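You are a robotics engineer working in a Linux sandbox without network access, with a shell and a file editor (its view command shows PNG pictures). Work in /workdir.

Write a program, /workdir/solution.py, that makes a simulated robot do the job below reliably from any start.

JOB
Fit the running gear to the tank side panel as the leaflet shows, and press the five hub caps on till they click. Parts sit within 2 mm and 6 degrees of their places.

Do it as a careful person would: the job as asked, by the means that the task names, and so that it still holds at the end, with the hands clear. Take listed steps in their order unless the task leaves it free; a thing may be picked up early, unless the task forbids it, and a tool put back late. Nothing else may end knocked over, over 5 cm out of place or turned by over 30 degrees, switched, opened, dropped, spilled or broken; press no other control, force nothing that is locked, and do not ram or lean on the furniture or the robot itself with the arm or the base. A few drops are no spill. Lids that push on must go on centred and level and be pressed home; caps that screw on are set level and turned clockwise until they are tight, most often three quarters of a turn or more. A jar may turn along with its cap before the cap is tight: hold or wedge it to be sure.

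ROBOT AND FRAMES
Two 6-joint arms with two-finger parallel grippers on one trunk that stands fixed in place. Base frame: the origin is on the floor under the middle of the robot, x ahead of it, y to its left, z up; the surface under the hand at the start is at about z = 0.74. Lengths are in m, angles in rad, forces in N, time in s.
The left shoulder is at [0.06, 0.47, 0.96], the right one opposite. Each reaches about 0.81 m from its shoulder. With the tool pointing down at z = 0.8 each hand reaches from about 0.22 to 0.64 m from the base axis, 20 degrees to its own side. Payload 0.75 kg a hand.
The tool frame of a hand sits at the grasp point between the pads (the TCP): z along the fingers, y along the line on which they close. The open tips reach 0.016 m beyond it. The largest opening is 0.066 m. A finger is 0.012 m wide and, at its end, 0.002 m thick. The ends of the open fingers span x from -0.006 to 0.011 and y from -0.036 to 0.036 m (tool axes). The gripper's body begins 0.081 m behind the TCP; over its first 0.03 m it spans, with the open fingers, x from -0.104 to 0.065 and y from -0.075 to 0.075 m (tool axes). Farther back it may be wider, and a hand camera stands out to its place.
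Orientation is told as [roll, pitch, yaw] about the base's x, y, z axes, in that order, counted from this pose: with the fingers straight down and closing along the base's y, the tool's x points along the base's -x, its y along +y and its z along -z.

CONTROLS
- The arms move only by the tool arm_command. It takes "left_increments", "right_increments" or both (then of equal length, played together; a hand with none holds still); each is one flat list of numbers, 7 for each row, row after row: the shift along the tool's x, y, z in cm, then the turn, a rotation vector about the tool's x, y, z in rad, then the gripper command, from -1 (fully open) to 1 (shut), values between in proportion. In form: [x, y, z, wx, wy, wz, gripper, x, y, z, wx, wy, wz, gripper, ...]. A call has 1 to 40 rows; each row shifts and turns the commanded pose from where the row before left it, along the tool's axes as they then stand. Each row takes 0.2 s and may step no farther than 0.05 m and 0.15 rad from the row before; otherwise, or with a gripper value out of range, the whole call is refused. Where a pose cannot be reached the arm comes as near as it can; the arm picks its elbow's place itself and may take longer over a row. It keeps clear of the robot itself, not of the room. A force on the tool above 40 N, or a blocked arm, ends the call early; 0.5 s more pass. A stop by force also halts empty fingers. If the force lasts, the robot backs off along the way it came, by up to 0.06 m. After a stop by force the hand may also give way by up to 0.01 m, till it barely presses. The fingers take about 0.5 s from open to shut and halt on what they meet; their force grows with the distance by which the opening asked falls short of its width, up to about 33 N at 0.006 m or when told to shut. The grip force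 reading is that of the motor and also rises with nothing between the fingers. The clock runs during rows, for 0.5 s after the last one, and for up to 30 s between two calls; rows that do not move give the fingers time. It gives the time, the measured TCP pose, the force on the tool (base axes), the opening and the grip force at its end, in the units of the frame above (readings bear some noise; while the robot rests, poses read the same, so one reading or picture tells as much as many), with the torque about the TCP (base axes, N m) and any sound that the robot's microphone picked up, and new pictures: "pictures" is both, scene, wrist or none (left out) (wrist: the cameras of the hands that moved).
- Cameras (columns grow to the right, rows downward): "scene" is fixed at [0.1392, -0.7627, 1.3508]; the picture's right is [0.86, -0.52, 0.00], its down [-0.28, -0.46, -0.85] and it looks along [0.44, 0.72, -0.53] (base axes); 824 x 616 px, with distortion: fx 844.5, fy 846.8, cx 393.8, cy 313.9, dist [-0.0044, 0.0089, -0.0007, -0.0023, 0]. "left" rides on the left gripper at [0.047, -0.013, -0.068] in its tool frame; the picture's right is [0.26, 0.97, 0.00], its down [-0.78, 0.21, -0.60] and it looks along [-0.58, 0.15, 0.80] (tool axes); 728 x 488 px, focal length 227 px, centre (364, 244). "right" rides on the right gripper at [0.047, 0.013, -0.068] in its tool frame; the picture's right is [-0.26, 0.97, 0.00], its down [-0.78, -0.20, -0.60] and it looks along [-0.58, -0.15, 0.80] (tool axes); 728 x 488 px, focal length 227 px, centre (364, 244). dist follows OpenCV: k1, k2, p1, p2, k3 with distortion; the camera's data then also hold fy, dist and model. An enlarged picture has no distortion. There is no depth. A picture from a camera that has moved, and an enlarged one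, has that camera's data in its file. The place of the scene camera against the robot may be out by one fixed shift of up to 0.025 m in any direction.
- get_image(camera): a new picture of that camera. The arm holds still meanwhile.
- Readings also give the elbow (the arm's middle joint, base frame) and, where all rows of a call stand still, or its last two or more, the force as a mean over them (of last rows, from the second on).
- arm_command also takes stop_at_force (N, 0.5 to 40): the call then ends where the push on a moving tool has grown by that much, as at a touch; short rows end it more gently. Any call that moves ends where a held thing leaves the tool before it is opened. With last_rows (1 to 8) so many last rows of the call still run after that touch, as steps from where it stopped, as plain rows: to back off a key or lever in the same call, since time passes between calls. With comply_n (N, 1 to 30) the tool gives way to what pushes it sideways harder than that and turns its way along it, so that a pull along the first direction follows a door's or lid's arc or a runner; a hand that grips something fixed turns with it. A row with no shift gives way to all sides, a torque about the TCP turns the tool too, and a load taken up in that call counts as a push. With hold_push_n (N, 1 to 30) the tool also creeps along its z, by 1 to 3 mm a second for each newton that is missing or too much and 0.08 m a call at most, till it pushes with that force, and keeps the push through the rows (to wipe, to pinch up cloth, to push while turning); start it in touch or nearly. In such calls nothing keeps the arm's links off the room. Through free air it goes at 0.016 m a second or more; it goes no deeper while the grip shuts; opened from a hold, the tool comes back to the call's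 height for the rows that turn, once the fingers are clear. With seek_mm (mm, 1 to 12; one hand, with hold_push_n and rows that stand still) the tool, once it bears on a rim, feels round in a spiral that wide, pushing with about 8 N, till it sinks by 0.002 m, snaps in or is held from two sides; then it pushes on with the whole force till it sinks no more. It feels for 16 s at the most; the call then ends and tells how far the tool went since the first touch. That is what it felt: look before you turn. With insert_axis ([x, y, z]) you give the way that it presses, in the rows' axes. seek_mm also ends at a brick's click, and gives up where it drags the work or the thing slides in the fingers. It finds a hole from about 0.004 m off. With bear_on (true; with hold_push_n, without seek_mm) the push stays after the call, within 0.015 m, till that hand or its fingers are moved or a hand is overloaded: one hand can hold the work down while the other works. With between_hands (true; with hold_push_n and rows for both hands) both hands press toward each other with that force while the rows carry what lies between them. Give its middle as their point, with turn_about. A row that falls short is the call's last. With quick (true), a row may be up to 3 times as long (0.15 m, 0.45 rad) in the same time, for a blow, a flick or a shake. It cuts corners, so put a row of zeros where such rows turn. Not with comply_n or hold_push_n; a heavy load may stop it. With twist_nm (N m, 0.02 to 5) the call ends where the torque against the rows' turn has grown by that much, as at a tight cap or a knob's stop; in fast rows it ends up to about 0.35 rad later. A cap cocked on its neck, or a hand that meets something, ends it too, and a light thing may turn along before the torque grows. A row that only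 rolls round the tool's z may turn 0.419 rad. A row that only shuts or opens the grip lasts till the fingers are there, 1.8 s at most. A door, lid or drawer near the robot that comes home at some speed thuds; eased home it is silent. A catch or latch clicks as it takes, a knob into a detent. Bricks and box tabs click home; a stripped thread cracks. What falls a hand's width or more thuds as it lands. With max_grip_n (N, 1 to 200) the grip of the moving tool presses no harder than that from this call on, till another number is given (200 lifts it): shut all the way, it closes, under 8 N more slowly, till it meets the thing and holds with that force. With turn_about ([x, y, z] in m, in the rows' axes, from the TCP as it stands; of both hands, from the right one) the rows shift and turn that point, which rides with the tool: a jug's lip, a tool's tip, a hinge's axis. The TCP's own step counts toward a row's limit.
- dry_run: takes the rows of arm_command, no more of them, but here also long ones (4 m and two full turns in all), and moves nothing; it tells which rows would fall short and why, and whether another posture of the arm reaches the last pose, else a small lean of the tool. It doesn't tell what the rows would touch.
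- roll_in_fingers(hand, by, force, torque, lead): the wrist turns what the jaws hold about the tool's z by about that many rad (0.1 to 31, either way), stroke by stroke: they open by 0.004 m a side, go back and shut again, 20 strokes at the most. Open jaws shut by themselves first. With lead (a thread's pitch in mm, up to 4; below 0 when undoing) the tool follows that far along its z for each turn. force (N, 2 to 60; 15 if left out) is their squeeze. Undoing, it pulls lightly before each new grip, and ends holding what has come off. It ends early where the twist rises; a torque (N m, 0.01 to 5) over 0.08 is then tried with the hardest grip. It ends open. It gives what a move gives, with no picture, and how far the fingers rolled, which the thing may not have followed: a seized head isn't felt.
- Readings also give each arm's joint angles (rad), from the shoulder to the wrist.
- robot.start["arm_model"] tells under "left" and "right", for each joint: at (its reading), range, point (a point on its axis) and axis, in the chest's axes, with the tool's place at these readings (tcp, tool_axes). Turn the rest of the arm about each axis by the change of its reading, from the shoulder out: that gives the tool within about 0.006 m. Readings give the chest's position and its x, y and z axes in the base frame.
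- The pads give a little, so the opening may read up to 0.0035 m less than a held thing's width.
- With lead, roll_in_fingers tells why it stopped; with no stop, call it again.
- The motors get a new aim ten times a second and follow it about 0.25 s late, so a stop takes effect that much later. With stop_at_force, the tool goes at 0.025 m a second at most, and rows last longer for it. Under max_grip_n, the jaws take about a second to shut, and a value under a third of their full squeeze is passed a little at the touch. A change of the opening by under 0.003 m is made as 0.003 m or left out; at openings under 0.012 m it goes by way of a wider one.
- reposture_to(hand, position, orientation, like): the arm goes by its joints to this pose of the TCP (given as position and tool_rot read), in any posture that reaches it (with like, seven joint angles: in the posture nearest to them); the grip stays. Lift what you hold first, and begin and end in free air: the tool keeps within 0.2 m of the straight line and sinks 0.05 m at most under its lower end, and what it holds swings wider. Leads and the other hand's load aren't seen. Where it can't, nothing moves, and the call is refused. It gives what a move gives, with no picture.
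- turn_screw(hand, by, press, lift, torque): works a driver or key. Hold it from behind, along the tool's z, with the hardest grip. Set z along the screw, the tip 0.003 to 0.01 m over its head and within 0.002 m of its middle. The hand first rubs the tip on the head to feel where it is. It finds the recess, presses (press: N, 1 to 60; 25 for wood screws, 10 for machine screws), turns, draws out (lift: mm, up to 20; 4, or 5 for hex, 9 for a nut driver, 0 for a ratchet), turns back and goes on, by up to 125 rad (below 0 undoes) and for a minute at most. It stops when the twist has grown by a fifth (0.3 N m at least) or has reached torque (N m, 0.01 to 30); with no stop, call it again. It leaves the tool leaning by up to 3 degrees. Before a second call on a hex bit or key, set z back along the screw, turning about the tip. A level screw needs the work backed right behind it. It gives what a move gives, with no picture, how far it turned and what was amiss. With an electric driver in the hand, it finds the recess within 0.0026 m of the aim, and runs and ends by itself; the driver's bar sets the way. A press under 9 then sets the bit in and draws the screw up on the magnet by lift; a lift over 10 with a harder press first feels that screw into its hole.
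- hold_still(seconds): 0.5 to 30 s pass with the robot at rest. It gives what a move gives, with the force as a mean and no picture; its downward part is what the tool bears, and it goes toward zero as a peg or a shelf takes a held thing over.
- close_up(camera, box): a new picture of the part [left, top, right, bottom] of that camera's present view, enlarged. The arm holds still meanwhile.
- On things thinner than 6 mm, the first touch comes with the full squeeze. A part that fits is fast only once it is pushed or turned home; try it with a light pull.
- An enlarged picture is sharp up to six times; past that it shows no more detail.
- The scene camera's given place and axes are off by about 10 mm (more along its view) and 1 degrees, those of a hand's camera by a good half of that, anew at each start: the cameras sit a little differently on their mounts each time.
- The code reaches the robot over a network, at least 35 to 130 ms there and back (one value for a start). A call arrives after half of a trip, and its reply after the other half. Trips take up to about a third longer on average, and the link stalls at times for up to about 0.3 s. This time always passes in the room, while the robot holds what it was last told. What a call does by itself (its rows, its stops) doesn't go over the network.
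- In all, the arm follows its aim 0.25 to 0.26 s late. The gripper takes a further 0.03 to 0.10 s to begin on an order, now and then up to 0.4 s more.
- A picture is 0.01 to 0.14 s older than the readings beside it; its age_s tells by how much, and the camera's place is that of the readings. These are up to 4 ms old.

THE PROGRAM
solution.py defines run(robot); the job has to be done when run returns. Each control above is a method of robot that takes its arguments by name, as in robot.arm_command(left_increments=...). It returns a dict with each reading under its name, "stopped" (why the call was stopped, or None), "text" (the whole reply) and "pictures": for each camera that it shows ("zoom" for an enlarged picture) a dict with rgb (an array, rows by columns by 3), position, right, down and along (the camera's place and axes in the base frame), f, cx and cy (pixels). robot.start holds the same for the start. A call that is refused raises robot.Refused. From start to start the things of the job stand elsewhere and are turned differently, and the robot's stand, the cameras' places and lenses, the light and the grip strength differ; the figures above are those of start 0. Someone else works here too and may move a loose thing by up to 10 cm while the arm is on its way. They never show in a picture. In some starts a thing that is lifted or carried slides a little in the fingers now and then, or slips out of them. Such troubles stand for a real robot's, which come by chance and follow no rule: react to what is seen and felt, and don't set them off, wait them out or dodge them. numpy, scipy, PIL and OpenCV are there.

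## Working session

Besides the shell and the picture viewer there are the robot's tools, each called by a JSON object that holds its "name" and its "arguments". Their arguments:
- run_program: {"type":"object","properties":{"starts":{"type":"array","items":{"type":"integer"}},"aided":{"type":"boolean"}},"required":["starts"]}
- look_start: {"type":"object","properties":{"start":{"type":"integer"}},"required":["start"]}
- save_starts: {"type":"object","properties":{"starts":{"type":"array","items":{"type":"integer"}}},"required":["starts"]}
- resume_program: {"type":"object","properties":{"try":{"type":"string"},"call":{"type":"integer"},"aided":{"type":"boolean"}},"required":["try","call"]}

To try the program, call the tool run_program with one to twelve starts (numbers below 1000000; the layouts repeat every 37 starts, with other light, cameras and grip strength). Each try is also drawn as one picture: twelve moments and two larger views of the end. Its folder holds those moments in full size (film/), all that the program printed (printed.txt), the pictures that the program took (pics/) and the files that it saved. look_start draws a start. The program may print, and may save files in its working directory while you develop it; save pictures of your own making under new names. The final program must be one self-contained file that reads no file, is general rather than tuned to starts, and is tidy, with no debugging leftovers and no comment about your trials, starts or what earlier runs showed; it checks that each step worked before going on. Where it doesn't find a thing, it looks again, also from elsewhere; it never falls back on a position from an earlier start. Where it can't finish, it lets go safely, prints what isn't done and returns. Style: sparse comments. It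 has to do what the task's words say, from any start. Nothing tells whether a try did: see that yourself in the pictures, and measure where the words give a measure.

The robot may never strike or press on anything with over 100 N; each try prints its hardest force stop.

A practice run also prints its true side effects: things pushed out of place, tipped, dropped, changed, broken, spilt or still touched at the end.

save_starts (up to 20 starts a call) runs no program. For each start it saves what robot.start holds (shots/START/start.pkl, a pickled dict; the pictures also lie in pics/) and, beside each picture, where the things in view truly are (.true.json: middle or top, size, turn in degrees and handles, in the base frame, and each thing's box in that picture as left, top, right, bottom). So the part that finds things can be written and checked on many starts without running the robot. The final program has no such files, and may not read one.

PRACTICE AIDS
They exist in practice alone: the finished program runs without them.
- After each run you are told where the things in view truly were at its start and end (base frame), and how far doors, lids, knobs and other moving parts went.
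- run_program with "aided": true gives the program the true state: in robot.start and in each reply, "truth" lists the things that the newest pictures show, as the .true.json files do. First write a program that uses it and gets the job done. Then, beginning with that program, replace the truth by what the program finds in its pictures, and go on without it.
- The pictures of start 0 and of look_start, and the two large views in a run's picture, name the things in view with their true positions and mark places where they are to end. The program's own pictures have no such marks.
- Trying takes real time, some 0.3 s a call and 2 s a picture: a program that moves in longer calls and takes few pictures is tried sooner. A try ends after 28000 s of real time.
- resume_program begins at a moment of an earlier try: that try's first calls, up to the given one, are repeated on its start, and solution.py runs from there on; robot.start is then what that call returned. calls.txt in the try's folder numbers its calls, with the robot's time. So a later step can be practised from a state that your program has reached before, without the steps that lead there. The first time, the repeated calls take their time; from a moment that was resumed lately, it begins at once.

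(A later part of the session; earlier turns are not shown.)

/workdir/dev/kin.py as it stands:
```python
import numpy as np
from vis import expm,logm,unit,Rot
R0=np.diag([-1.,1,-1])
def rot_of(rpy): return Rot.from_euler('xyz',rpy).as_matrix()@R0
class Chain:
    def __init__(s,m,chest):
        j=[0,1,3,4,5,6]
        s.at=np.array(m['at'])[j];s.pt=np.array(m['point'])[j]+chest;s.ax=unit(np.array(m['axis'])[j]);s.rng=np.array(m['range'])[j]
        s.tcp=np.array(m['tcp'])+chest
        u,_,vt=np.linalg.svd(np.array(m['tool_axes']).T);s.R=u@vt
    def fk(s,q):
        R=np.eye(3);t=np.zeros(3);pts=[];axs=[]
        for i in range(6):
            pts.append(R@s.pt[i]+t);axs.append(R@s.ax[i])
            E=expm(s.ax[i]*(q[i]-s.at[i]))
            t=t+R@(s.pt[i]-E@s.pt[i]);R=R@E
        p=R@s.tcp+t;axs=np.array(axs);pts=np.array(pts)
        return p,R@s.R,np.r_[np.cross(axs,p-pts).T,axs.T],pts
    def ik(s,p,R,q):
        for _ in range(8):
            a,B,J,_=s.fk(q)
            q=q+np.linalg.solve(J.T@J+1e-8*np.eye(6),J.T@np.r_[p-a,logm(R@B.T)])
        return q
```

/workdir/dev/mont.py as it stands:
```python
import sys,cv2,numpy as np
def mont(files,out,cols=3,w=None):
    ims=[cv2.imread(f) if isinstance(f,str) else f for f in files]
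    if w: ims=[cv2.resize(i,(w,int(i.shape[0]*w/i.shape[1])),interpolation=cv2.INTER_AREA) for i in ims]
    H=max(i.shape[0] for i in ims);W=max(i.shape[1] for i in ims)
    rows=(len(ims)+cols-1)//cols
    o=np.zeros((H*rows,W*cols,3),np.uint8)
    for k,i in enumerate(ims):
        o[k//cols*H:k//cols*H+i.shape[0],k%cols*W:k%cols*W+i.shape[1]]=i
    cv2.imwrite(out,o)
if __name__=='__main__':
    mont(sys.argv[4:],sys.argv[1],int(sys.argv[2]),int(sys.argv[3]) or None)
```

View /workdir/start0/pics/000_scene.png

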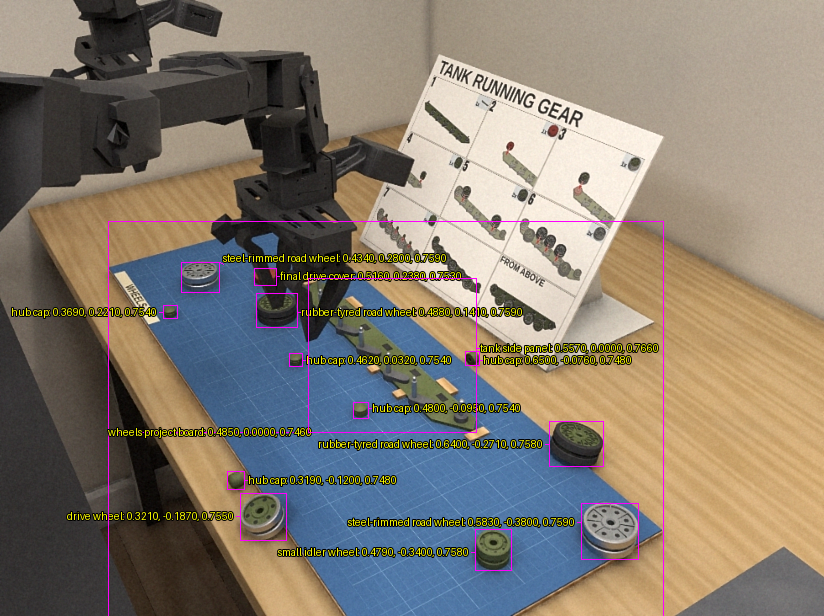

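```bash
cd /workdir/dev; cat collect1.py collect3.py t4.py t5.py; cat ../shots/0/pics/000_scene.true.json | head -c 3500; ls ../shots/0 ../shots/0/pics
```

```text
def run(robot):
    L=Arm(robot,'left');Rr=Arm(robot,'right')
    log=[]
    def pic(a,tag,box=None,cam=None):
        cam=cam or a.n
        r=robot.close_up(camera=cam,box=box) if box else robot.get_image(camera=cam)
        log.append(dict(tag=tag,arm=a.n,cam=cam,read={k:v for k,v in a.last.items() if k not in('pictures','truth')},cmd=(a.cp,a.cR),pic=r['pictures']['zoom' if box else cam]))
    T=robot.start['truth']
    bx,by=[t for t in T if 'board' in t['name']][0]['centre'][:2]
    for a,sg,o in ((L,1,Rr),(Rr,-1,L)):
        o.go([.27,-sg*.38,1.02],lean_rot(0,0))
        def rad(x,y): return np.arctan2(y-sg*.47,x-.06)
        for x,y,z,ln,da in [(.40,.30,.95,0,0),(.45,.32,.86,0,.5),(.33,.25,.85,0,-.6),(.36,.08,.86,0,0),(.36,.08,.86,0,.9),(.36,.08,.86,.4,0),(.36,.08,.86,-.3,0),
            (bx+.07,.2,.83,.4,0),(bx+.07,.16,.83,.4,-.5),(bx+.055,.11,.82,.45,0),(bx+.055,.055,.82,.5,0),(bx+.055,.0,.82,.6,0),(bx+.055,.0,.87,.6,-.3),(bx+.055,.1,.90,.5,.5),(.5,.25,.92,0,-1.),(.5,.25,.92,0,1.),(.45,.2,.92,-.3,0),(.42,.2,1.,0,.6)]:
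            y=y*sg
            a.go([x,y,z],lean_rot(rad(x,y)+da*sg,ln),hold=1);a.show();pic(a,'pose')
        a.go([.40,sg*.2,.88],lean_rot(rad(.4,sg*.2),-.35),hold=1)
        for g in (-1,-.6,-.2,.2,.5,1):
            a.g=g;a.go(hold=4);a.show();pic(a,'finger');pic(a,'fingerz',[243,130,485,292])
        a.g=-1;a.go(hold=2)
        a.go([.36,sg*.2,.98],lean_rot(0,0))
    pickle.dump(log,open('log.pkl','wb'))
def run(robot):
    A={'left':Arm(robot,'left'),'right':Arm(robot,'right')}
    log=[]
    T=robot.start['truth']
    bx,by=[t for t in T if 'board' in t['name']][0]['centre'][:2]
    ph=np.array([bx%.05,by%.05])
    def look(a,tag,P,size):
        pic=robot.get_image(camera=a.n)['pictures'][a.n]
        v=View(pic);r=localise(v,ph)
        if r is None or min(r['fit'])<.8: print('bad',tag); return
        v.p,v.R=r['p'],r['R']
        c=v.pix(np.array(P));h=max(61,size*v.f/v.cam(np.array(P))[2])
        x0=int(np.clip(c[0]-h,0,728-2*h));y0=int(np.clip(c[1]-h*.67,0,488-h*1.34))
        z=robot.close_up(camera=a.n,box=[x0,y0,int(x0+2*h),int(y0+1.34*h)])['pictures']['zoom']
        log.append(dict(tag=tag,P=P,p=v.p,R=v.R,pic=pic,zoom=z,arm=a.n))
    jobs=[(t['name']+str(t['tilt']),t['centre'],t['size'][0]) for t in T if t['size'][0]<.06]
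    jobs+=[('pin%d'%i,[bx+.0725+dx,by+y,.775],.03) for i,(dx,y) in enumerate([(.005,.168),(-.017,.115),(-.017,.06),(-.017,0),(-.017,-.06),(-.017,-.115),(.005,-.168)])]
    for n,sg in (('left',1),('right',-1)):
        a=A[n];o=A['right' if sg>0 else 'left']
        o.go([.27,-sg*.38,1.02],lean_rot(0,0))
        for tag,P,size in jobs:
            if (P[1]>0)!=(sg>0): continue
            P=np.array(P);d=P[:2]-[.06,sg*.47];az=np.arctan2(d[1],d[0]);u=np.r_[d/np.linalg.norm(d),0];d=np.linalg.norm(d)
            if d<.57:
                a.go(P*[1,1,0]+u*.02+[0,0,.825],lean_rot(az,0),hold=1);look(a,tag+' top',P,size)
            if d<.66:
                a.go(P*[1,1,0]-u*.02+[0,0,.825],lean_rot(az,.55),hold=1);look(a,tag+' side',P,size)
            if 'pin' in tag:
                a.go(P*[1,1,0]-u*.03+[0,0,.825],lean_rot(az+sg*.5,.5),hold=1);look(a,tag+' side2',P,size)
        a.go([.36,sg*.2,.98],lean_rot(0,0))
    pickle.dump(log,open('log.pkl','wb'))
import sys,pickle,time
sys.path.insert(0,'dev')
from vis import *
from kin import *
np.set_printoptions(suppress=True,linewidth=200,precision=1)
log,am=pickle.load(open('runs/007_start36/log.pkl','rb'))
ch=Chain(am['left'],np.array([0,0,.96]))
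e0=log[0];q0=ch.ik(e0['p'],e0['R'],e0['q'])
Rc=e0['R'].T@e0['cam'][1];pc=e0['R'].T@(e0['cam'][0]-e0['p'])
# true pose expressed through nominal mount
d=np.array([[.26,.97,0],[-.78,.21,-.6],[-.58,.15,.8]]).T;u,_,vt=np.linalg.svd(d);Rc=u@vt;pc=np.array([.047,-.013,-.068])
rows=[]
for e in log:
    R=e['cam'][1]@Rc.T;p=e['cam'][0]-R@pc
    rows.append((e['tag'],e['qc'],ch.ik(e['p'],e['R'],e['q']),ch.ik(p,R,e['q']),e['F'],ch.fk(e['q'])[2].T@np.r_[e['F'],e['T']]))
import cv2
img=np.full((1200,1500,3),255,np.uint8)
off=np.mean([r[3]-r[2] for r in rows],0)
for j in range(6):
    S=[1,.6,.8,1,1,1][j]*3500*(2 if j==0 else 1)*(.8 if j in(1,) else 1)
    y0=100+200*j
    mid=(max(r[1][j] for r in rows)+min(r[1][j] for r in rows))/2
    for k,col in ((1,(0,0,0)),(2,(255,0,0)),(3,(0,0,255))):
        pts=np.array([(10+i*7.5,y0-(r[k][j]-(off[j] if k==3 else 0)-mid)*S) for i,r in enumerate(rows)])
        cv2.polylines(img,[(pts*16).astype(np.int32)],False,col,1,cv2.LINE_AA,4)
    cv2.putText(img,f'j{j} 10mrad={S/100:.0f}px',(1300,y0-70),0,.5,(0,0,0))
    X=np.array([r[1][j]-r[2][j] for r in rows]);Y=np.array([r[5][j] for r in rows])
    print(j,'stiff',np.polyfit(X,Y,1),'range',X.min()*1e3,X.max()*1e3)
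cv2.imwrite('/tmp/m.png',img)
side=pickle.load(open('runs/007_start36/side.pkl','rb'))
from mont import mont
mont([np.clip(s[2]['rgb'][...,::-1].astype(float)**.6*9,0,255).astype(np.uint8) for s in side[:2]],'/tmp/m2.png',2)
az=np.arctan2(.03-.47,.535-.06);F=Rot.from_euler('z',az).as_matrix()
for i,e in enumerate(log):
    if i<14 or i>160:
        R=e['cam'][1]@Rc.T;p=e['cam'][0]-R@pc;c,Rcm,_,_=ch.fk(e['qc'])
        print(i,e['tag'],'t',e['t'],'true-cmd rad,tan,z',F.T@(p-c)*1000,'read-cmd',F.T@(e['p']-c)*1000,'rot',F.T@logm(e['R']@Rcm.T)*1000,'q',e['q']*1000)
import sys,pickle,time
sys.path.insert(0,'dev')
from vis import *
from mont import mont
from scipy.optimize import minimize
np.set_printoptions(suppress=True,linewidth=200,precision=2)
log=pickle.load(open('runs/008_start18/log.pkl','rb'))
def zv(i):
    e=log[i];v=View(e['zoom']);v.p,v.R=e['p'],e['R']
    v.L=cv2.GaussianBlur(np.log(v.rgb.astype(np.float32)+15),(0,0),1.);return v
def samp(v,P):
    uv=v.pix(P).astype(np.float32);sh=uv.shape[:-1]
    return cv2.remap(v.L,uv.reshape(-1,sh[-1],2),None,cv2.INTER_LINEAR,borderMode=cv2.BORDER_REPLICATE).reshape(sh+(3,))
def prof(v,c,rs,z,an):
    P=np.stack([c[0]+rs[:,None]*np.cos(an),c[1]+rs[:,None]*np.sin(an),np.full((len(rs),len(an)),z)],-1)
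    return samp(v,P)
if __name__=='__main__':
  out=[]
  for ids,R,Hh in (((0,1),.025,.022),((4,5),.026,.022),((6,7),.017,.01),((24,25),.02,.02),((26,27),.0155,.02),((9,10),.008,.012)):
    vs=[zv(i) for i in ids];c=np.array(log[ids[0]]['P'][:2]);an=np.linspace(0,2*np.pi,90,endpoint=False)
    rs=np.arange(.002,R+.002,.00005)
    def sc(x):
        return -sum((np.diff(prof(v,c+x[:2]*1e-3,rs[rs>R*.75],MAT_Z+Hh+x[2]*1e-3,an),axis=0).mean(1)**2).sum() for v in vs)
    b=min((minimize(sc,[0,0,z],method='Nelder-Mead',options=dict(initial_simplex=np.r_[np.zeros((1,3)),np.eye(3)*.5]+[0,0,z])) for z in (0,-1,-2.5)),key=lambda r:r.fun)
    print(log[ids[0]]['tag'],b.x);c=c+b.x[:2]*1e-3
    # top view radial profile and side view on the axial plane
    v=vs[0];pr=prof(v,c,rs,MAT_Z+Hh,an);g=np.linalg.norm(np.diff(pr,axis=0).mean(1),axis=1)
    pk=[i for i in range(2,len(g)-2) if g[i]==g[i-2:i+3].max() and g[i]>.012]
    print('   top edges',[(round((rs[i]+.000025)*1e3,2),round(g[i]*100)) for i in pk])
    v=vs[1];a0=np.arctan2(*(v.p[:2]-c)[::-1]);zs=np.arange(-.002,Hh+.002,.00005);an=a0+np.linspace(-.8,.8,40)
    pr=np.array([prof(v,c,np.array([R]),MAT_Z+z,an)[0] for z in zs]);g=np.linalg.norm(np.diff(pr,axis=0).mean(1),axis=1)
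    pk=[i for i in range(2,len(g)-2) if g[i]==g[i-2:i+3].max() and g[i]>.008]
    print('   side edges',[(round((zs[i]+.000025)*1e3,2),round(g[i]*100)) for i in pk],'elev',np.degrees(np.arctan2(v.p[2]-MAT_Z-Hh/2,np.linalg.norm(v.p[:2]-c)-R)))
  ims=[]
  for i in (13,14,16,17,33,39,42,41):
    ims.append(log[i]['zoom']['rgb'][...,::-1])
  mont(ims,'/tmp/m.png',4,480)
{"time_s": 0.0, "things": [{"name": "rubber-tyred road wheel", "centre": [0.64, -0.271, 0.758], "size": [0.052, 0.052, 0.022], "yaw": -164.0, "tilt": 17, "foot_top_z": [0.738, 0.778], "box": [549, 421, 603, 466]}, {"name": "steel-rimmed road wheel", "centre": [0.633, 0.275, 0.759], "size": [0.05, 0.05, 0.022], "yaw": 97.0, "tilt": 0, "foot_top_z": [0.748, 0.77]}, {"name": "steel-rimmed road wheel", "centre": [0.583, -0.38, 0.759], "size": [0.05, 0.05, 0.022], "yaw": -66.0, "tilt": 0, "foot_top_z": [0.748, 0.77], "box": [581, 503, 638, 559]}, {"name": "steel-rimmed road wheel", "centre": [0.434, 0.28, 0.759], "size": [0.05, 0.05, 0.022], "yaw": -100.0, "tilt": 0, "foot_top_z": [0.748, 0.77], "box": [181, 262, 219, 292]}, {"name": "rubber-tyred road wheel", "centre": [0.488, 0.141, 0.759], "size": [0.052, 0.052, 0.022], "yaw": -103.0, "tilt": 0, "foot_top_z": [0.748, 0.77], "box": [256, 293, 297, 327]}, {"name": "final drive cover", "centre": [0.516, 0.238, 0.753], "size": [0.034, 0.034, 0.01], "yaw": -38.0, "tilt": 0, "foot_top_z": [0.748, 0.758], "box": [254, 268, 276, 285]}, {"name": "drive wheel", "centre": [0.321, -0.187, 0.755], "size": [0.04, 0.04, 0.02], "yaw": -77.0, "tilt": 15, "foot_top_z": [0.739, 0.771], "box": [240, 493, 286, 540]}, {"name": "small idler wheel", "centre": [0.479, -0.34, 0.758], "size": [0.031, 0.031, 0.02], "yaw": 18.0, "tilt": 0, "foot_top_z": [0.748, 0.768], "box": [475, 529, 511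, 570]}, {"name": "hub cap", "centre": [0.319, -0.12, 0.748], "size": [0.016, 0.016, 0.012], "yaw": 99.0, "tilt": 90, "foot_top_z": [0.738, 0.758], "box": [227, 471, 244, 489]}, {"name": "hub cap", "centre": [0.369, 0.221, 0.754], "size": [0.016, 0.016, 0.012], "yaw": -167.0, "tilt": 0, "foot_top_z": [0.748, 0.76], "box": [163, 305, 177, 318]}, {"name": "hub cap", "centre": [0.65, -0.076, 0.748], "size": [0.016, 0.016, 0.012], "yaw": 99.0, "tilt": 90, "foot_top_z": [0.738, 0.758], "box": [465, 351, 479, 365]}, {"name": "hub cap", "centre": [0.462, 0.032, 0.754], "size": [0.016, 0.016, 0.012], "yaw": 133.0, "tilt": 0, "foot_top_z": [0.748, 0.76], "box": [289, 353, 302, 366]}, {"name": "hub cap", "centre": [0.48, -0.095, 0.754], "size": [0.016, 0.016, 0.012], "yaw": -19.0, "tilt": 0, "foot_top_z": [0.748, 0.76], "box": [353, 402, 368, 418]}, {"name": "wheels project board", "centre": [0.485, 0.0, 0.746], "size": [0.8, 0.3, 0.013], "yaw": -90.0, "tilt": 0, "foot_top_z": [0.74, 0.753], "box": [108, 221, 663, 638]}, {"name": "tank side panel", "centre": [0.557, 0.0, 0.766], "size": [0.38, 0.047, 0.037], "yaw": -90.0, "tilt": 0, "foot_top_z": [0.748, 0.785], "box": [308, 278, 476, 432]}]}../shots/0:
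pics
start.pkl

../shots/0/pics:
000_left.json
000_left.png
000_left.true.json
000_right.json
000_right.png
000_right.true.json
000_scene.json
000_scene.png
000_scene.true.json
```

```bash
cd /workdir; cat > dev/lay.py <<'E'
import json,numpy as np,cv2
def truth(s):
    return json.load(open(f'/workdir/shots/{s}/pics/000_scene.true.json'))['things']
if __name__=='__main__':
    tiles=[]
    for s in range(37):
        T=truth(s)
        b=[t for t in T if 'board' in t['name']][0]['centre']
        im=np.full((230,400,3),255,np.uint8)
        def px(x,y): return (int(200-(y-b[1])*400),int(115-(x-b[0])*400))
        cv2.rectangle(im,px(b[0]+.15,b[1]+.4),px(b[0]-.15,b[1]-.4),(230,190,160),-1)
        cv2.rectangle(im,px(b[0]+.098,b[1]+.19),px(b[0]+.054,b[1]-.19),(60,120,60),-1)
        for sg in (1,-1):
            cv2.circle(im,px(.06,sg*.47),int(.60*400),(150,150,150),1)
        for t in T:
            if t['size'][0]<.06:
                col={'rubb':(0,0,0),'stee':(130,130,130),'fina':(0,0,220),'driv':(0,160,160),'smal':(0,160,0),'hub ':(160,0,160)}[t['name'][:4]]
                cv2.circle(im,px(*t['centre'][:2]),int(t['size'][0]*200),col,-1)
                if t['tilt']>3: cv2.putText(im,str(t['tilt']),tuple(np.array(px(*t['centre'][:2]))+[8,4]),0,.35,(0,0,255))
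        cv2.putText(im,f'{s} {b[0]:.3f} {b[1]:.2f} n{len(T)}',(2,12),0,.45,(0,0,0))
        tiles.append(im)
    from mont import mont
    mont(tiles[:20],'/tmp/m.png',4);mont(tiles[20:],'/tmp/m2.png',4)
E
cd dev; python3 lay.py
```

```text
Traceback (most recent call last):
  File "/workdir/dev/lay.py", line 16, in <module>
    if t['size'][0]<.06:
       ~^^^^^^^^
KeyError: 'size'
```

View /tmp/m.png

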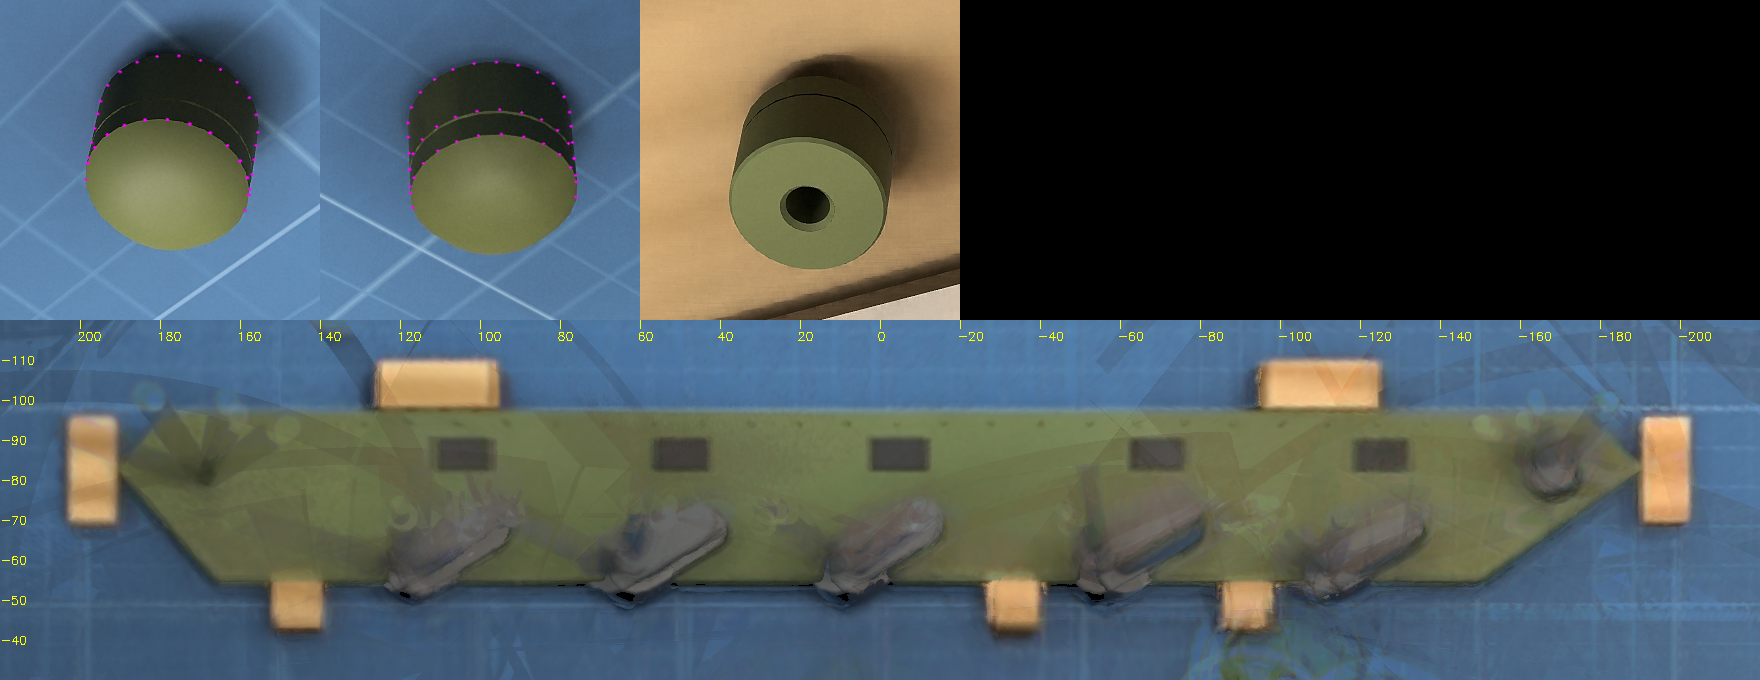

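View /tmp/m2.png

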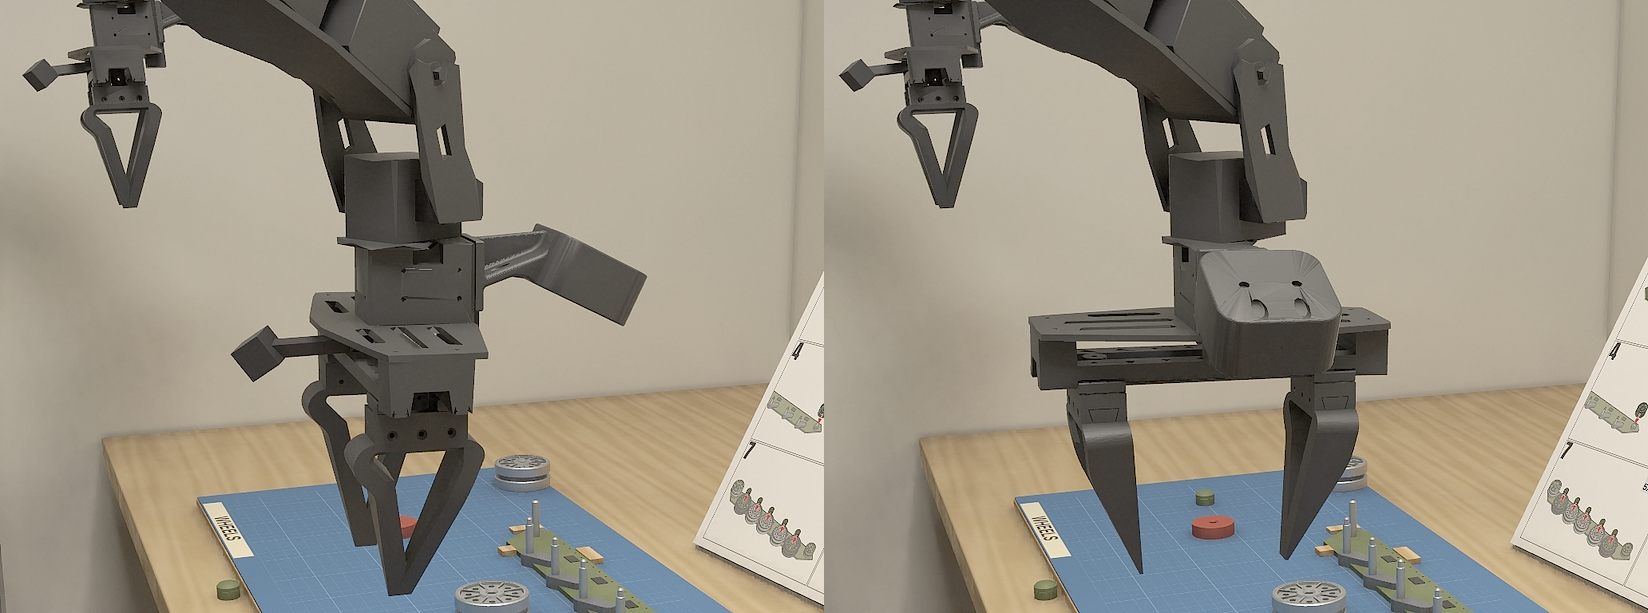

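```bash
cd /workdir/dev; sed -i "s/if t\['size'\]\[0\]<.06:/if t.get('size',[1])[0]<.06:/" lay.py; python3 lay.py; python3 - <<'E'
from lay import *
import collections
c=collections.Counter()
for s in range(37):
    for t in truth(s):
        c[t['name']]+=1
        if 'size' not in t: print(s,t)
print(c)
E
```

```text
23 {'name': 'duster', 'centre': [0.581, -0.712, 0.756], 'corners': [[0.483, -0.704, 0.743], [0.514, -0.785, 0.76], [0.672, -0.772, 0.743], [0.683, -0.638, 0.742]], 'top_z': 0.801, 'own_corners': [[0.523, -0.776, 0.741], [0.483, -0.704, 0.743], [0.667, -0.694, 0.741], [0.647, -0.781, 0.741]], 'lies_open': 0.27, 'box': [730, 132, 819, 218]}
Counter({'hub cap': 184, 'steel-rimmed road wheel': 111, 'rubber-tyred road wheel': 74, 'final drive cover': 37, 'drive wheel': 37, 'small idler wheel': 37, 'wheels project board': 37, 'tank side panel': 37, 'wheels leaflet': 11, 'duster': 1})
```

View /tmp/m.png

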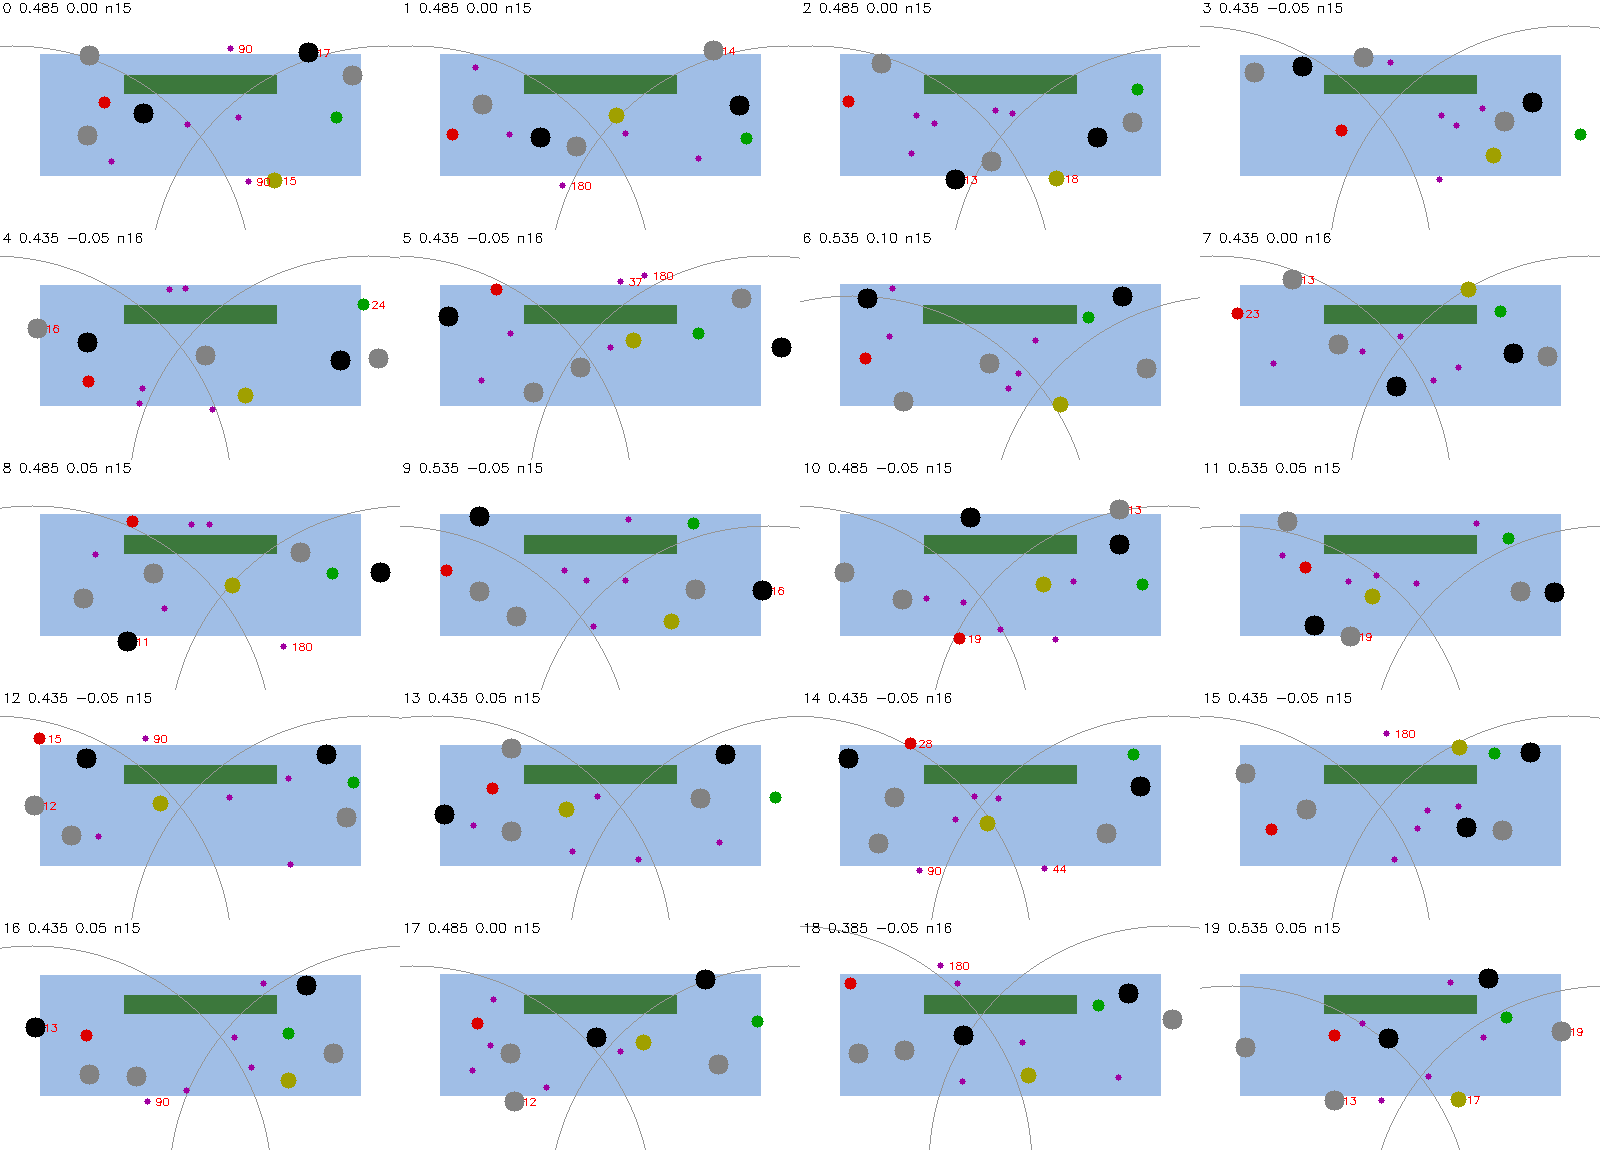

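View /tmp/m2.png

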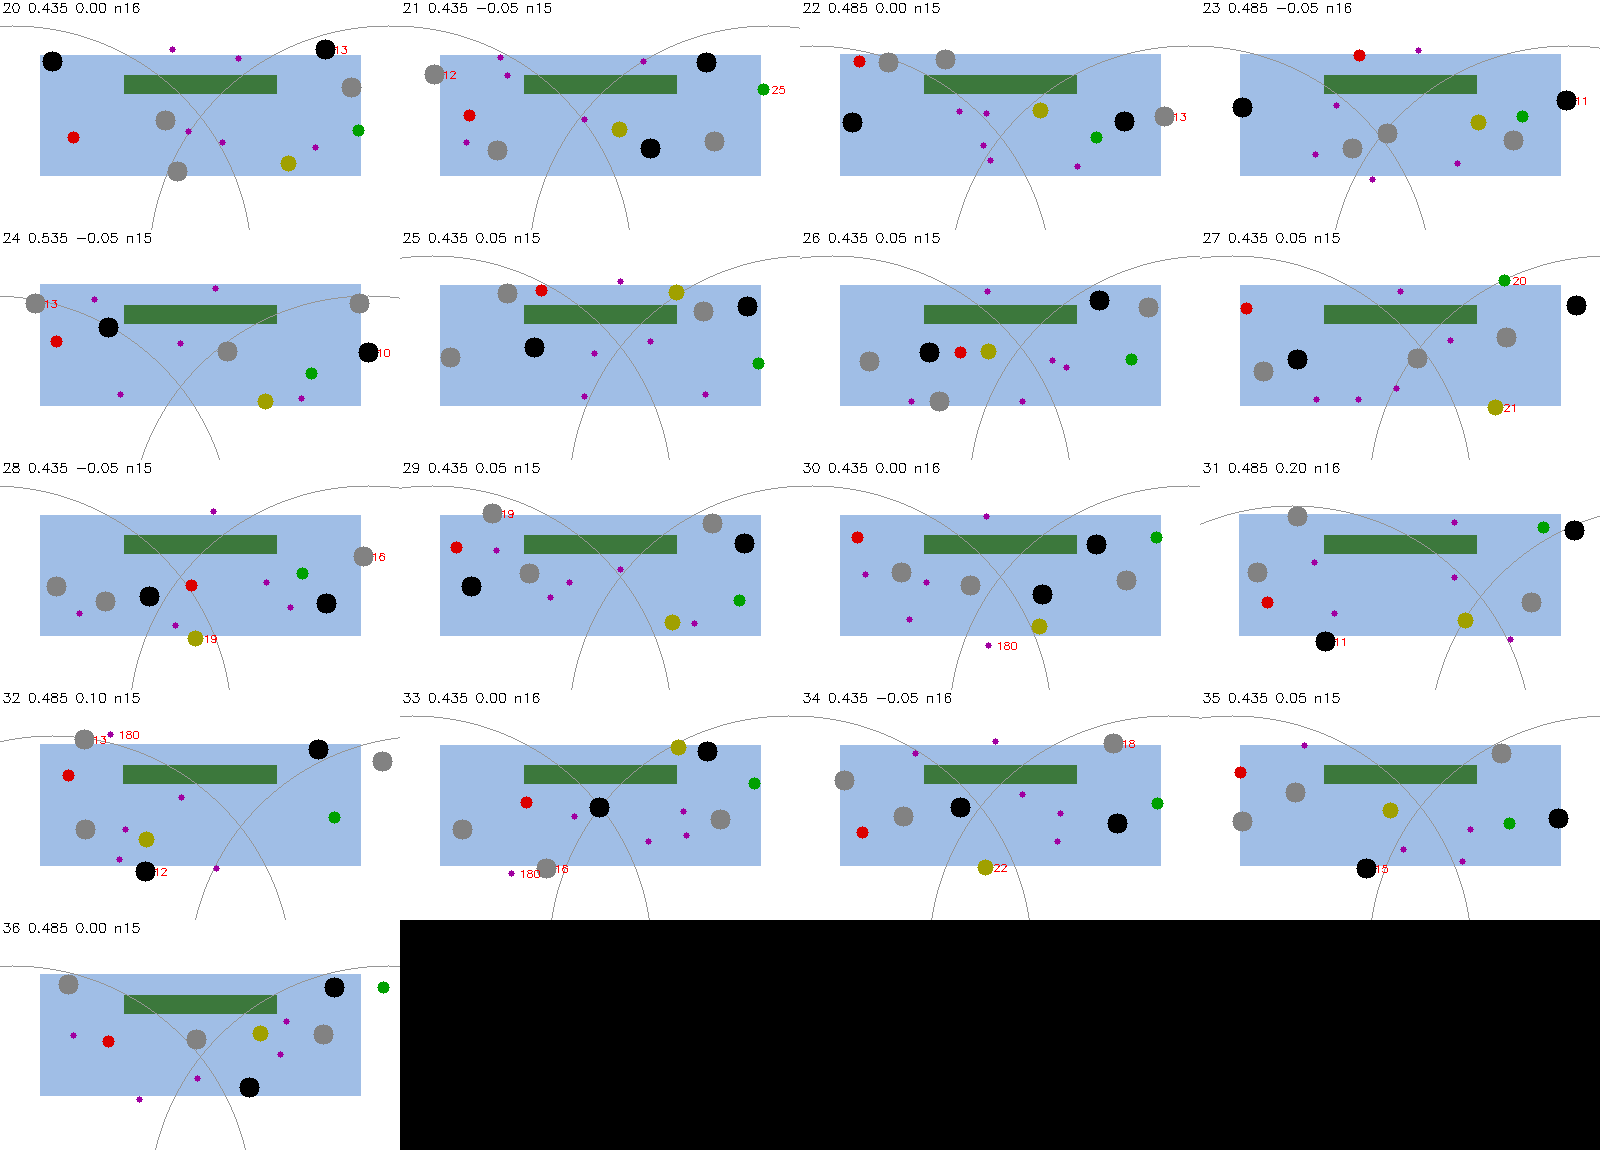

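```bash
cd /workdir; cat dev/t3.py; python3 - <<'E'
import pickle,numpy as np
np.set_printoptions(suppress=True,linewidth=200,precision=4)
s=pickle.load(open('shots/0/start.pkl','rb'))
print([k for k in s])
print(s['arm_model'])
print({k:v for k,v in s['pictures']['scene'].items() if k!='rgb'})
print({k:v for k,v in s['pictures']['left'].items() if k!='rgb'})
E
python3 dev/t4.py | head -8; cat dev/collect2.py
```

```text
import sys,pickle,time
sys.path.insert(0,'dev')
from vis import *
from kin import *
np.set_printoptions(suppress=True,linewidth=200,precision=2)
for run in sys.argv[1:]:
  log=pickle.load(open(f'runs/{run}/log.pkl','rb'))
  st=pickle.load(open(f'shots/{int(run.split("start")[1])%37}/start.pkl','rb'))
  for arm in ('left','right'):
    ch=Chain(st['arm_model'][arm],np.array([0,0,.96]))
    A=[];B=[];Q=[]
    for i,e in enumerate(log):
        if e['tag'] not in('pose',) or e['arm']!=arm:continue
        v=View(e['pic']);r=localise(v,np.array([.485%.05,0]))
        if r is None or min(r['fit'])<.85: print(i,'bad');continue
        rd=e['read'];q=np.array(rd[arm+'_joint angles'])[[0,1,3,4,5,6]]
        p=np.array(rd[arm+'_position']);R=rot_of(rd[arm+'_tool_rot'])
        a,Rb,J,pts=ch.fk(q)
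        q2=ch.ik(p,R,q);qc=ch.ik(*e['cmd'],q)
        if run==sys.argv[1] and arm=='left':print('fkerr',(a-p)*1000,'cam',R.T@(v.p-p)*1000,'q-qc',(q2-qc)*1000)
        Jc=J.copy();Jc[:3]+=np.cross(J[3:].T,v.p-a).T
        M=np.zeros((6,6));M[:3,:3]=R;M[3:,3:]=R
        # gravity torques
        ms=[(.8,(pts[1]+pts[2])/2,2),(.9,(pts[2]+pts[4])/2,3),(.9,(pts[4]+a)/2,6)]
        tau=np.array([sum(m*np.cross(c-pts[j],[0,0,-9.8])@J[3:,j] for m,c,k in ms if j<k) for j in range(6)])
        A.append((Jc,M,tau,np.sign(q2-qc)));B.append(np.r_[r['p']-v.p,logm(r['R']@v.R.T)])
    B=np.array(B);W=np.array([1,1,1,.2,.2,.2])
    for name,f in (('off',lambda Jc,M,t,s:np.c_[Jc,M]),('off+grav',lambda Jc,M,t,s:np.c_[Jc,M,Jc*t*.3]),('+gsign',lambda Jc,M,t,s:np.c_[Jc,M,Jc*t*.3,Jc*np.tanh(t/.1)*.3]),('+play',lambda Jc,M,t,s:np.c_[Jc,M,Jc*t*.3,Jc*s*.3]),('+base',lambda Jc,M,t,s:np.c_[Jc,M,Jc*t*.3,np.eye(6)[:,:3]*.3])):
        X=np.array([f(*a) for a in A]);Xw=(X*W[:,None]).reshape(-1,X.shape[2]);y=(B*W).ravel()
        x=np.linalg.solve(Xw.T@Xw+1e-4*np.eye(X.shape[2]),Xw.T@y)
        res=B-X@x
        print(run,arm,name,'rms mm',res[:,:3].std(0)*1000,'deg',np.degrees(res[:,3:].std(0)))
        if name=='off+grav':print('    off deg',np.degrees(x[:6]),'cam mm',x[6:9]*1000,np.degrees(x[9:12]),'grav',np.degrees(x[12:]*.3))
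['stopped', 'text', 'time_s', 'left_position', 'left_tool_rot', 'left_contact_force', 'left_wrist_torque', 'left_width', 'left_finger_force', 'left_joint angles', 'left_elbow', 'right_position', 'right_tool_rot', 'right_contact_force', 'right_wrist_torque', 'right_width', 'right_finger_force', 'right_joint angles', 'right_elbow', 'chest position', 'chest axes', 'pictures', 'arm_model']
{'left': {'at': [0.91735, 0.33824, 0.0, 1.21318, -0.00017, 1.60692, 0.91211], 'range': [[-3.05433, 3.05433], [-1.81514, 1.22173], [0.0, 0.0], [0.03491, 3.10669], [-3.05433, 3.05433], [-1.8326, 2.19911], [-3.05433, 3.05433]], 'point': [[0.06, 0.47, -0.0481], [0.06, 0.47, 0.0], [0.06, 0.47, 0.0], [0.1547, 0.3463, 0.2632], [0.2763, 0.1876, 0.2671], [0.3371, 0.1082, 0.269], [0.336, 0.1096, 0.1643]], 'axis': [[0.0, 0.0, -1.0], [0.7939, 0.608, 0.0], [0.0, 0.0, 0.0], [0.7939, 0.608, 0.0], [-0.6079, 0.7938, -0.0194], [0.7939, 0.608, 0.0002], [0.01, -0.0135, 0.9999]], 'slides': [False, False, False, False, False, False, False], 'tcp': [0.3351, 0.1109, 0.0693], 'tool_axes': [[-0.9999, 0.0043, 0.0093], [0.0044, 0.9999, 0.0134], [-0.0092, 0.0135, -0.9999]]}, 'right': {'at': [0.76096, 0.34558, 0.0, 1.44793, 0.00087, 1.36502, 0.75608], 'range': [[-3.05433, 3.05433], [-1.81514, 1.22173], [0.0, 0.0], [0.03491, 3.10669], [-3.05433, 3.05433], [-1.8326, 2.19911], [-3.05433, 3.05433]], 'point': [[0.06, -0.47, -0.048], [0.06, -0.47, 0.0], [0.06, -0.47, 0.0], [0.1741, -0.3613, 0.2621], [0.3154, -0.2268, 0.2179], [0.386, -0.1595, 0.1959], [0.3847, -0.1606, 0.0911]], 'axis': [[0.0, 0.0, 1.0], [-0.6897, 0.7241, 0.0], [0.0, 0.0, 0.0], [-0.6897, 0.7241, 0.0], [0.7063, 0.6727, -0.2208], [-0.6895, 0.7243, 0.0009], [-0.0128, -0.011, -0.9999]], 'slides': [False, False, False, False, False, False, False], 'tcp': [0.3835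, -0.1617, -0.0039], 'tool_axes': [[-0.9999, -0.0039, 0.012], [-0.004, 0.9999, -0.0109], [-0.012, -0.011, -0.9999]]}}
{'position': array([ 0.1392, -0.7627,  1.3508]), 'right': array([ 0.8555, -0.5179,  0.    ]), 'down': array([-0.276 , -0.456 , -0.8461]), 'along': array([ 0.4381,  0.7238, -0.5331]), 'f': 844.5, 'cx': 393.8, 'cy': 313.9, 'fy': 846.8, 'dist': array([-0.0044,  0.0089, -0.0007, -0.0023,  0.    ]), 'model': 'radial', 'age_s': 0.031}
{'position': array([0.2878, 0.0976, 1.0974]), 'right': array([-0.2513,  0.9678,  0.0133]), 'down': array([0.7819, 0.1949, 0.5922]), 'along': array([ 0.5705,  0.1593, -0.8057]), 'f': 227.3, 'cx': 364.0, 'cy': 244.0, 'age_s': 0.039}
0 stiff [-20.8   0. ] range -2.7423091938377775 4.956933325015234
1 stiff [-71.5  -0.7] range -39.79102481528274 2.80692975985819
2 stiff [-40.    0.7] range 1.7392904865101144 33.62192505507955
3 stiff [2.9 0. ] range -13.756696913742484 3.7994671930720765
4 stiff [-63.7  -0.6] range -22.580848782705274 -2.6350661019696187
5 stiff [-3.  0.] range -5.399804787264267 14.322390640343206
0 0 t 6.3 true-cmd rad,tan,z [ 9.5 -2.5  5.4] read-cmd [ 4.  -1.1  3.4] rot [-0.  -1.  -3.8] q [ 749.  890. 1000.    2.  752.   -3.]
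1 0 t 7.3 true-cmd rad,tan,z [ 7.6 -1.8  2.5] read-cmd [ 2.1 -0.4  0.6] rot [ 0.   4.  -2.8] q [ 749.  890. 1009.    2.  749.   -3.]
def run(robot):
    L=Arm(robot,'left');Rr=Arm(robot,'right')
    log=[]
    T=robot.start['truth']
    bx,by=[t for t in T if 'board' in t['name']][0]['centre'][:2]
    ch=Chain(robot.start['arm_model']['left'],np.array([0,0,.96]))
    a=L
    def qs(a): return np.array(a.last[a.n+'_joint angles'])[[0,1,3,4,5,6]]
    Rr.go([.27,-.38,1.02],lean_rot(0,0))
    x,y=bx+.05,.03
    a.go([x,y,.86],lean_rot(np.arctan2(y-.47,x-.06),.5))
    a.go([x,y,.83],hold=2)
    ph=np.array([bx%.05,by%.05])
    qc=ch.ik(a.cp,a.cR,qs(a))
    def step(dq,tag,hold=0):
        nonlocal qc
        qc=qc+dq
        p,R,_,_=ch.fk(qc)
        a.go(p,R,hold=hold)
        r=localise(View(a.r.get_image(camera='left')['pictures']['left']),ph)
        log.append(dict(tag=tag,qc=qc.copy(),q=qs(a),p=a.p,R=a.R,cam=(r['p'],r['R']),F=a.last['left_contact_force'],T=a.last['left_wrist_torque'],t=a.last['time_s']))
    for j,d,n in ((0,.001,16),(2,.002,20),(1,.003,18),(4,.003,12),(3,.003,12),(5,.003,12)):
        e=np.eye(6)[j]*d
        for s in ((-1,1) if j==1 else (1,-1)):
            for i in range(n): step(s*e,j)
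        if j==0:
            for i in range(8): step(e,j)
    for i in range(5): step(np.zeros(6),6,hold=10)
    pickle.dump((log,robot.start['arm_model']),open('log.pkl','wb'))
    a.go([.3,.35,1.02],lean_rot(0,0))
    side=[]
    for roll in (0,np.pi/2,-.8):
        Rr.go([.35,-.25,.9],lean_rot(0,0,roll),hold=2)
        v=View(robot.start['pictures']['scene']);c=v.pix(Rr.p+[0,0,.12])
        r=robot.close_up(camera='scene',box=[int(max(c[0]-240,0)),int(max(c[1]-180,0)),int(min(c[0]+240,824)),int(min(c[1]+180,616))])
        side.append((Rr.p,Rr.R,r['pictures']['zoom']))
    pickle.dump(side,open('side.pkl','wb'))
```

```bash
cd /workdir; python3 - <<'E'
import pickle,numpy as np,sys
sys.path.insert(0,'dev')
from mont import mont
log=pickle.load(open('runs/006_start17/log.pkl','rb'))
f=[e for e in log if e['tag']=='finger' and e['arm']=='left'];z=[e for e in log if e['tag']=='fingerz' and e['arm']=='left']
g=lambda e:np.clip(e['pic']['rgb'][...,::-1].astype(float)**.7*6,0,255).astype(np.uint8)
mont([g(f[0]),g(z[0]),g(z[2]),g(z[4])],'/tmp/m.png',2)
print([e['read']['left_width'] for e in f],z[0]['pic']['rgb'].shape,z[0]['pic']['f'])
E
```

```text
[0.066, 0.053, 0.0401, 0.0259, 0.017, 0.0] (488, 728, 3) 683.8
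```

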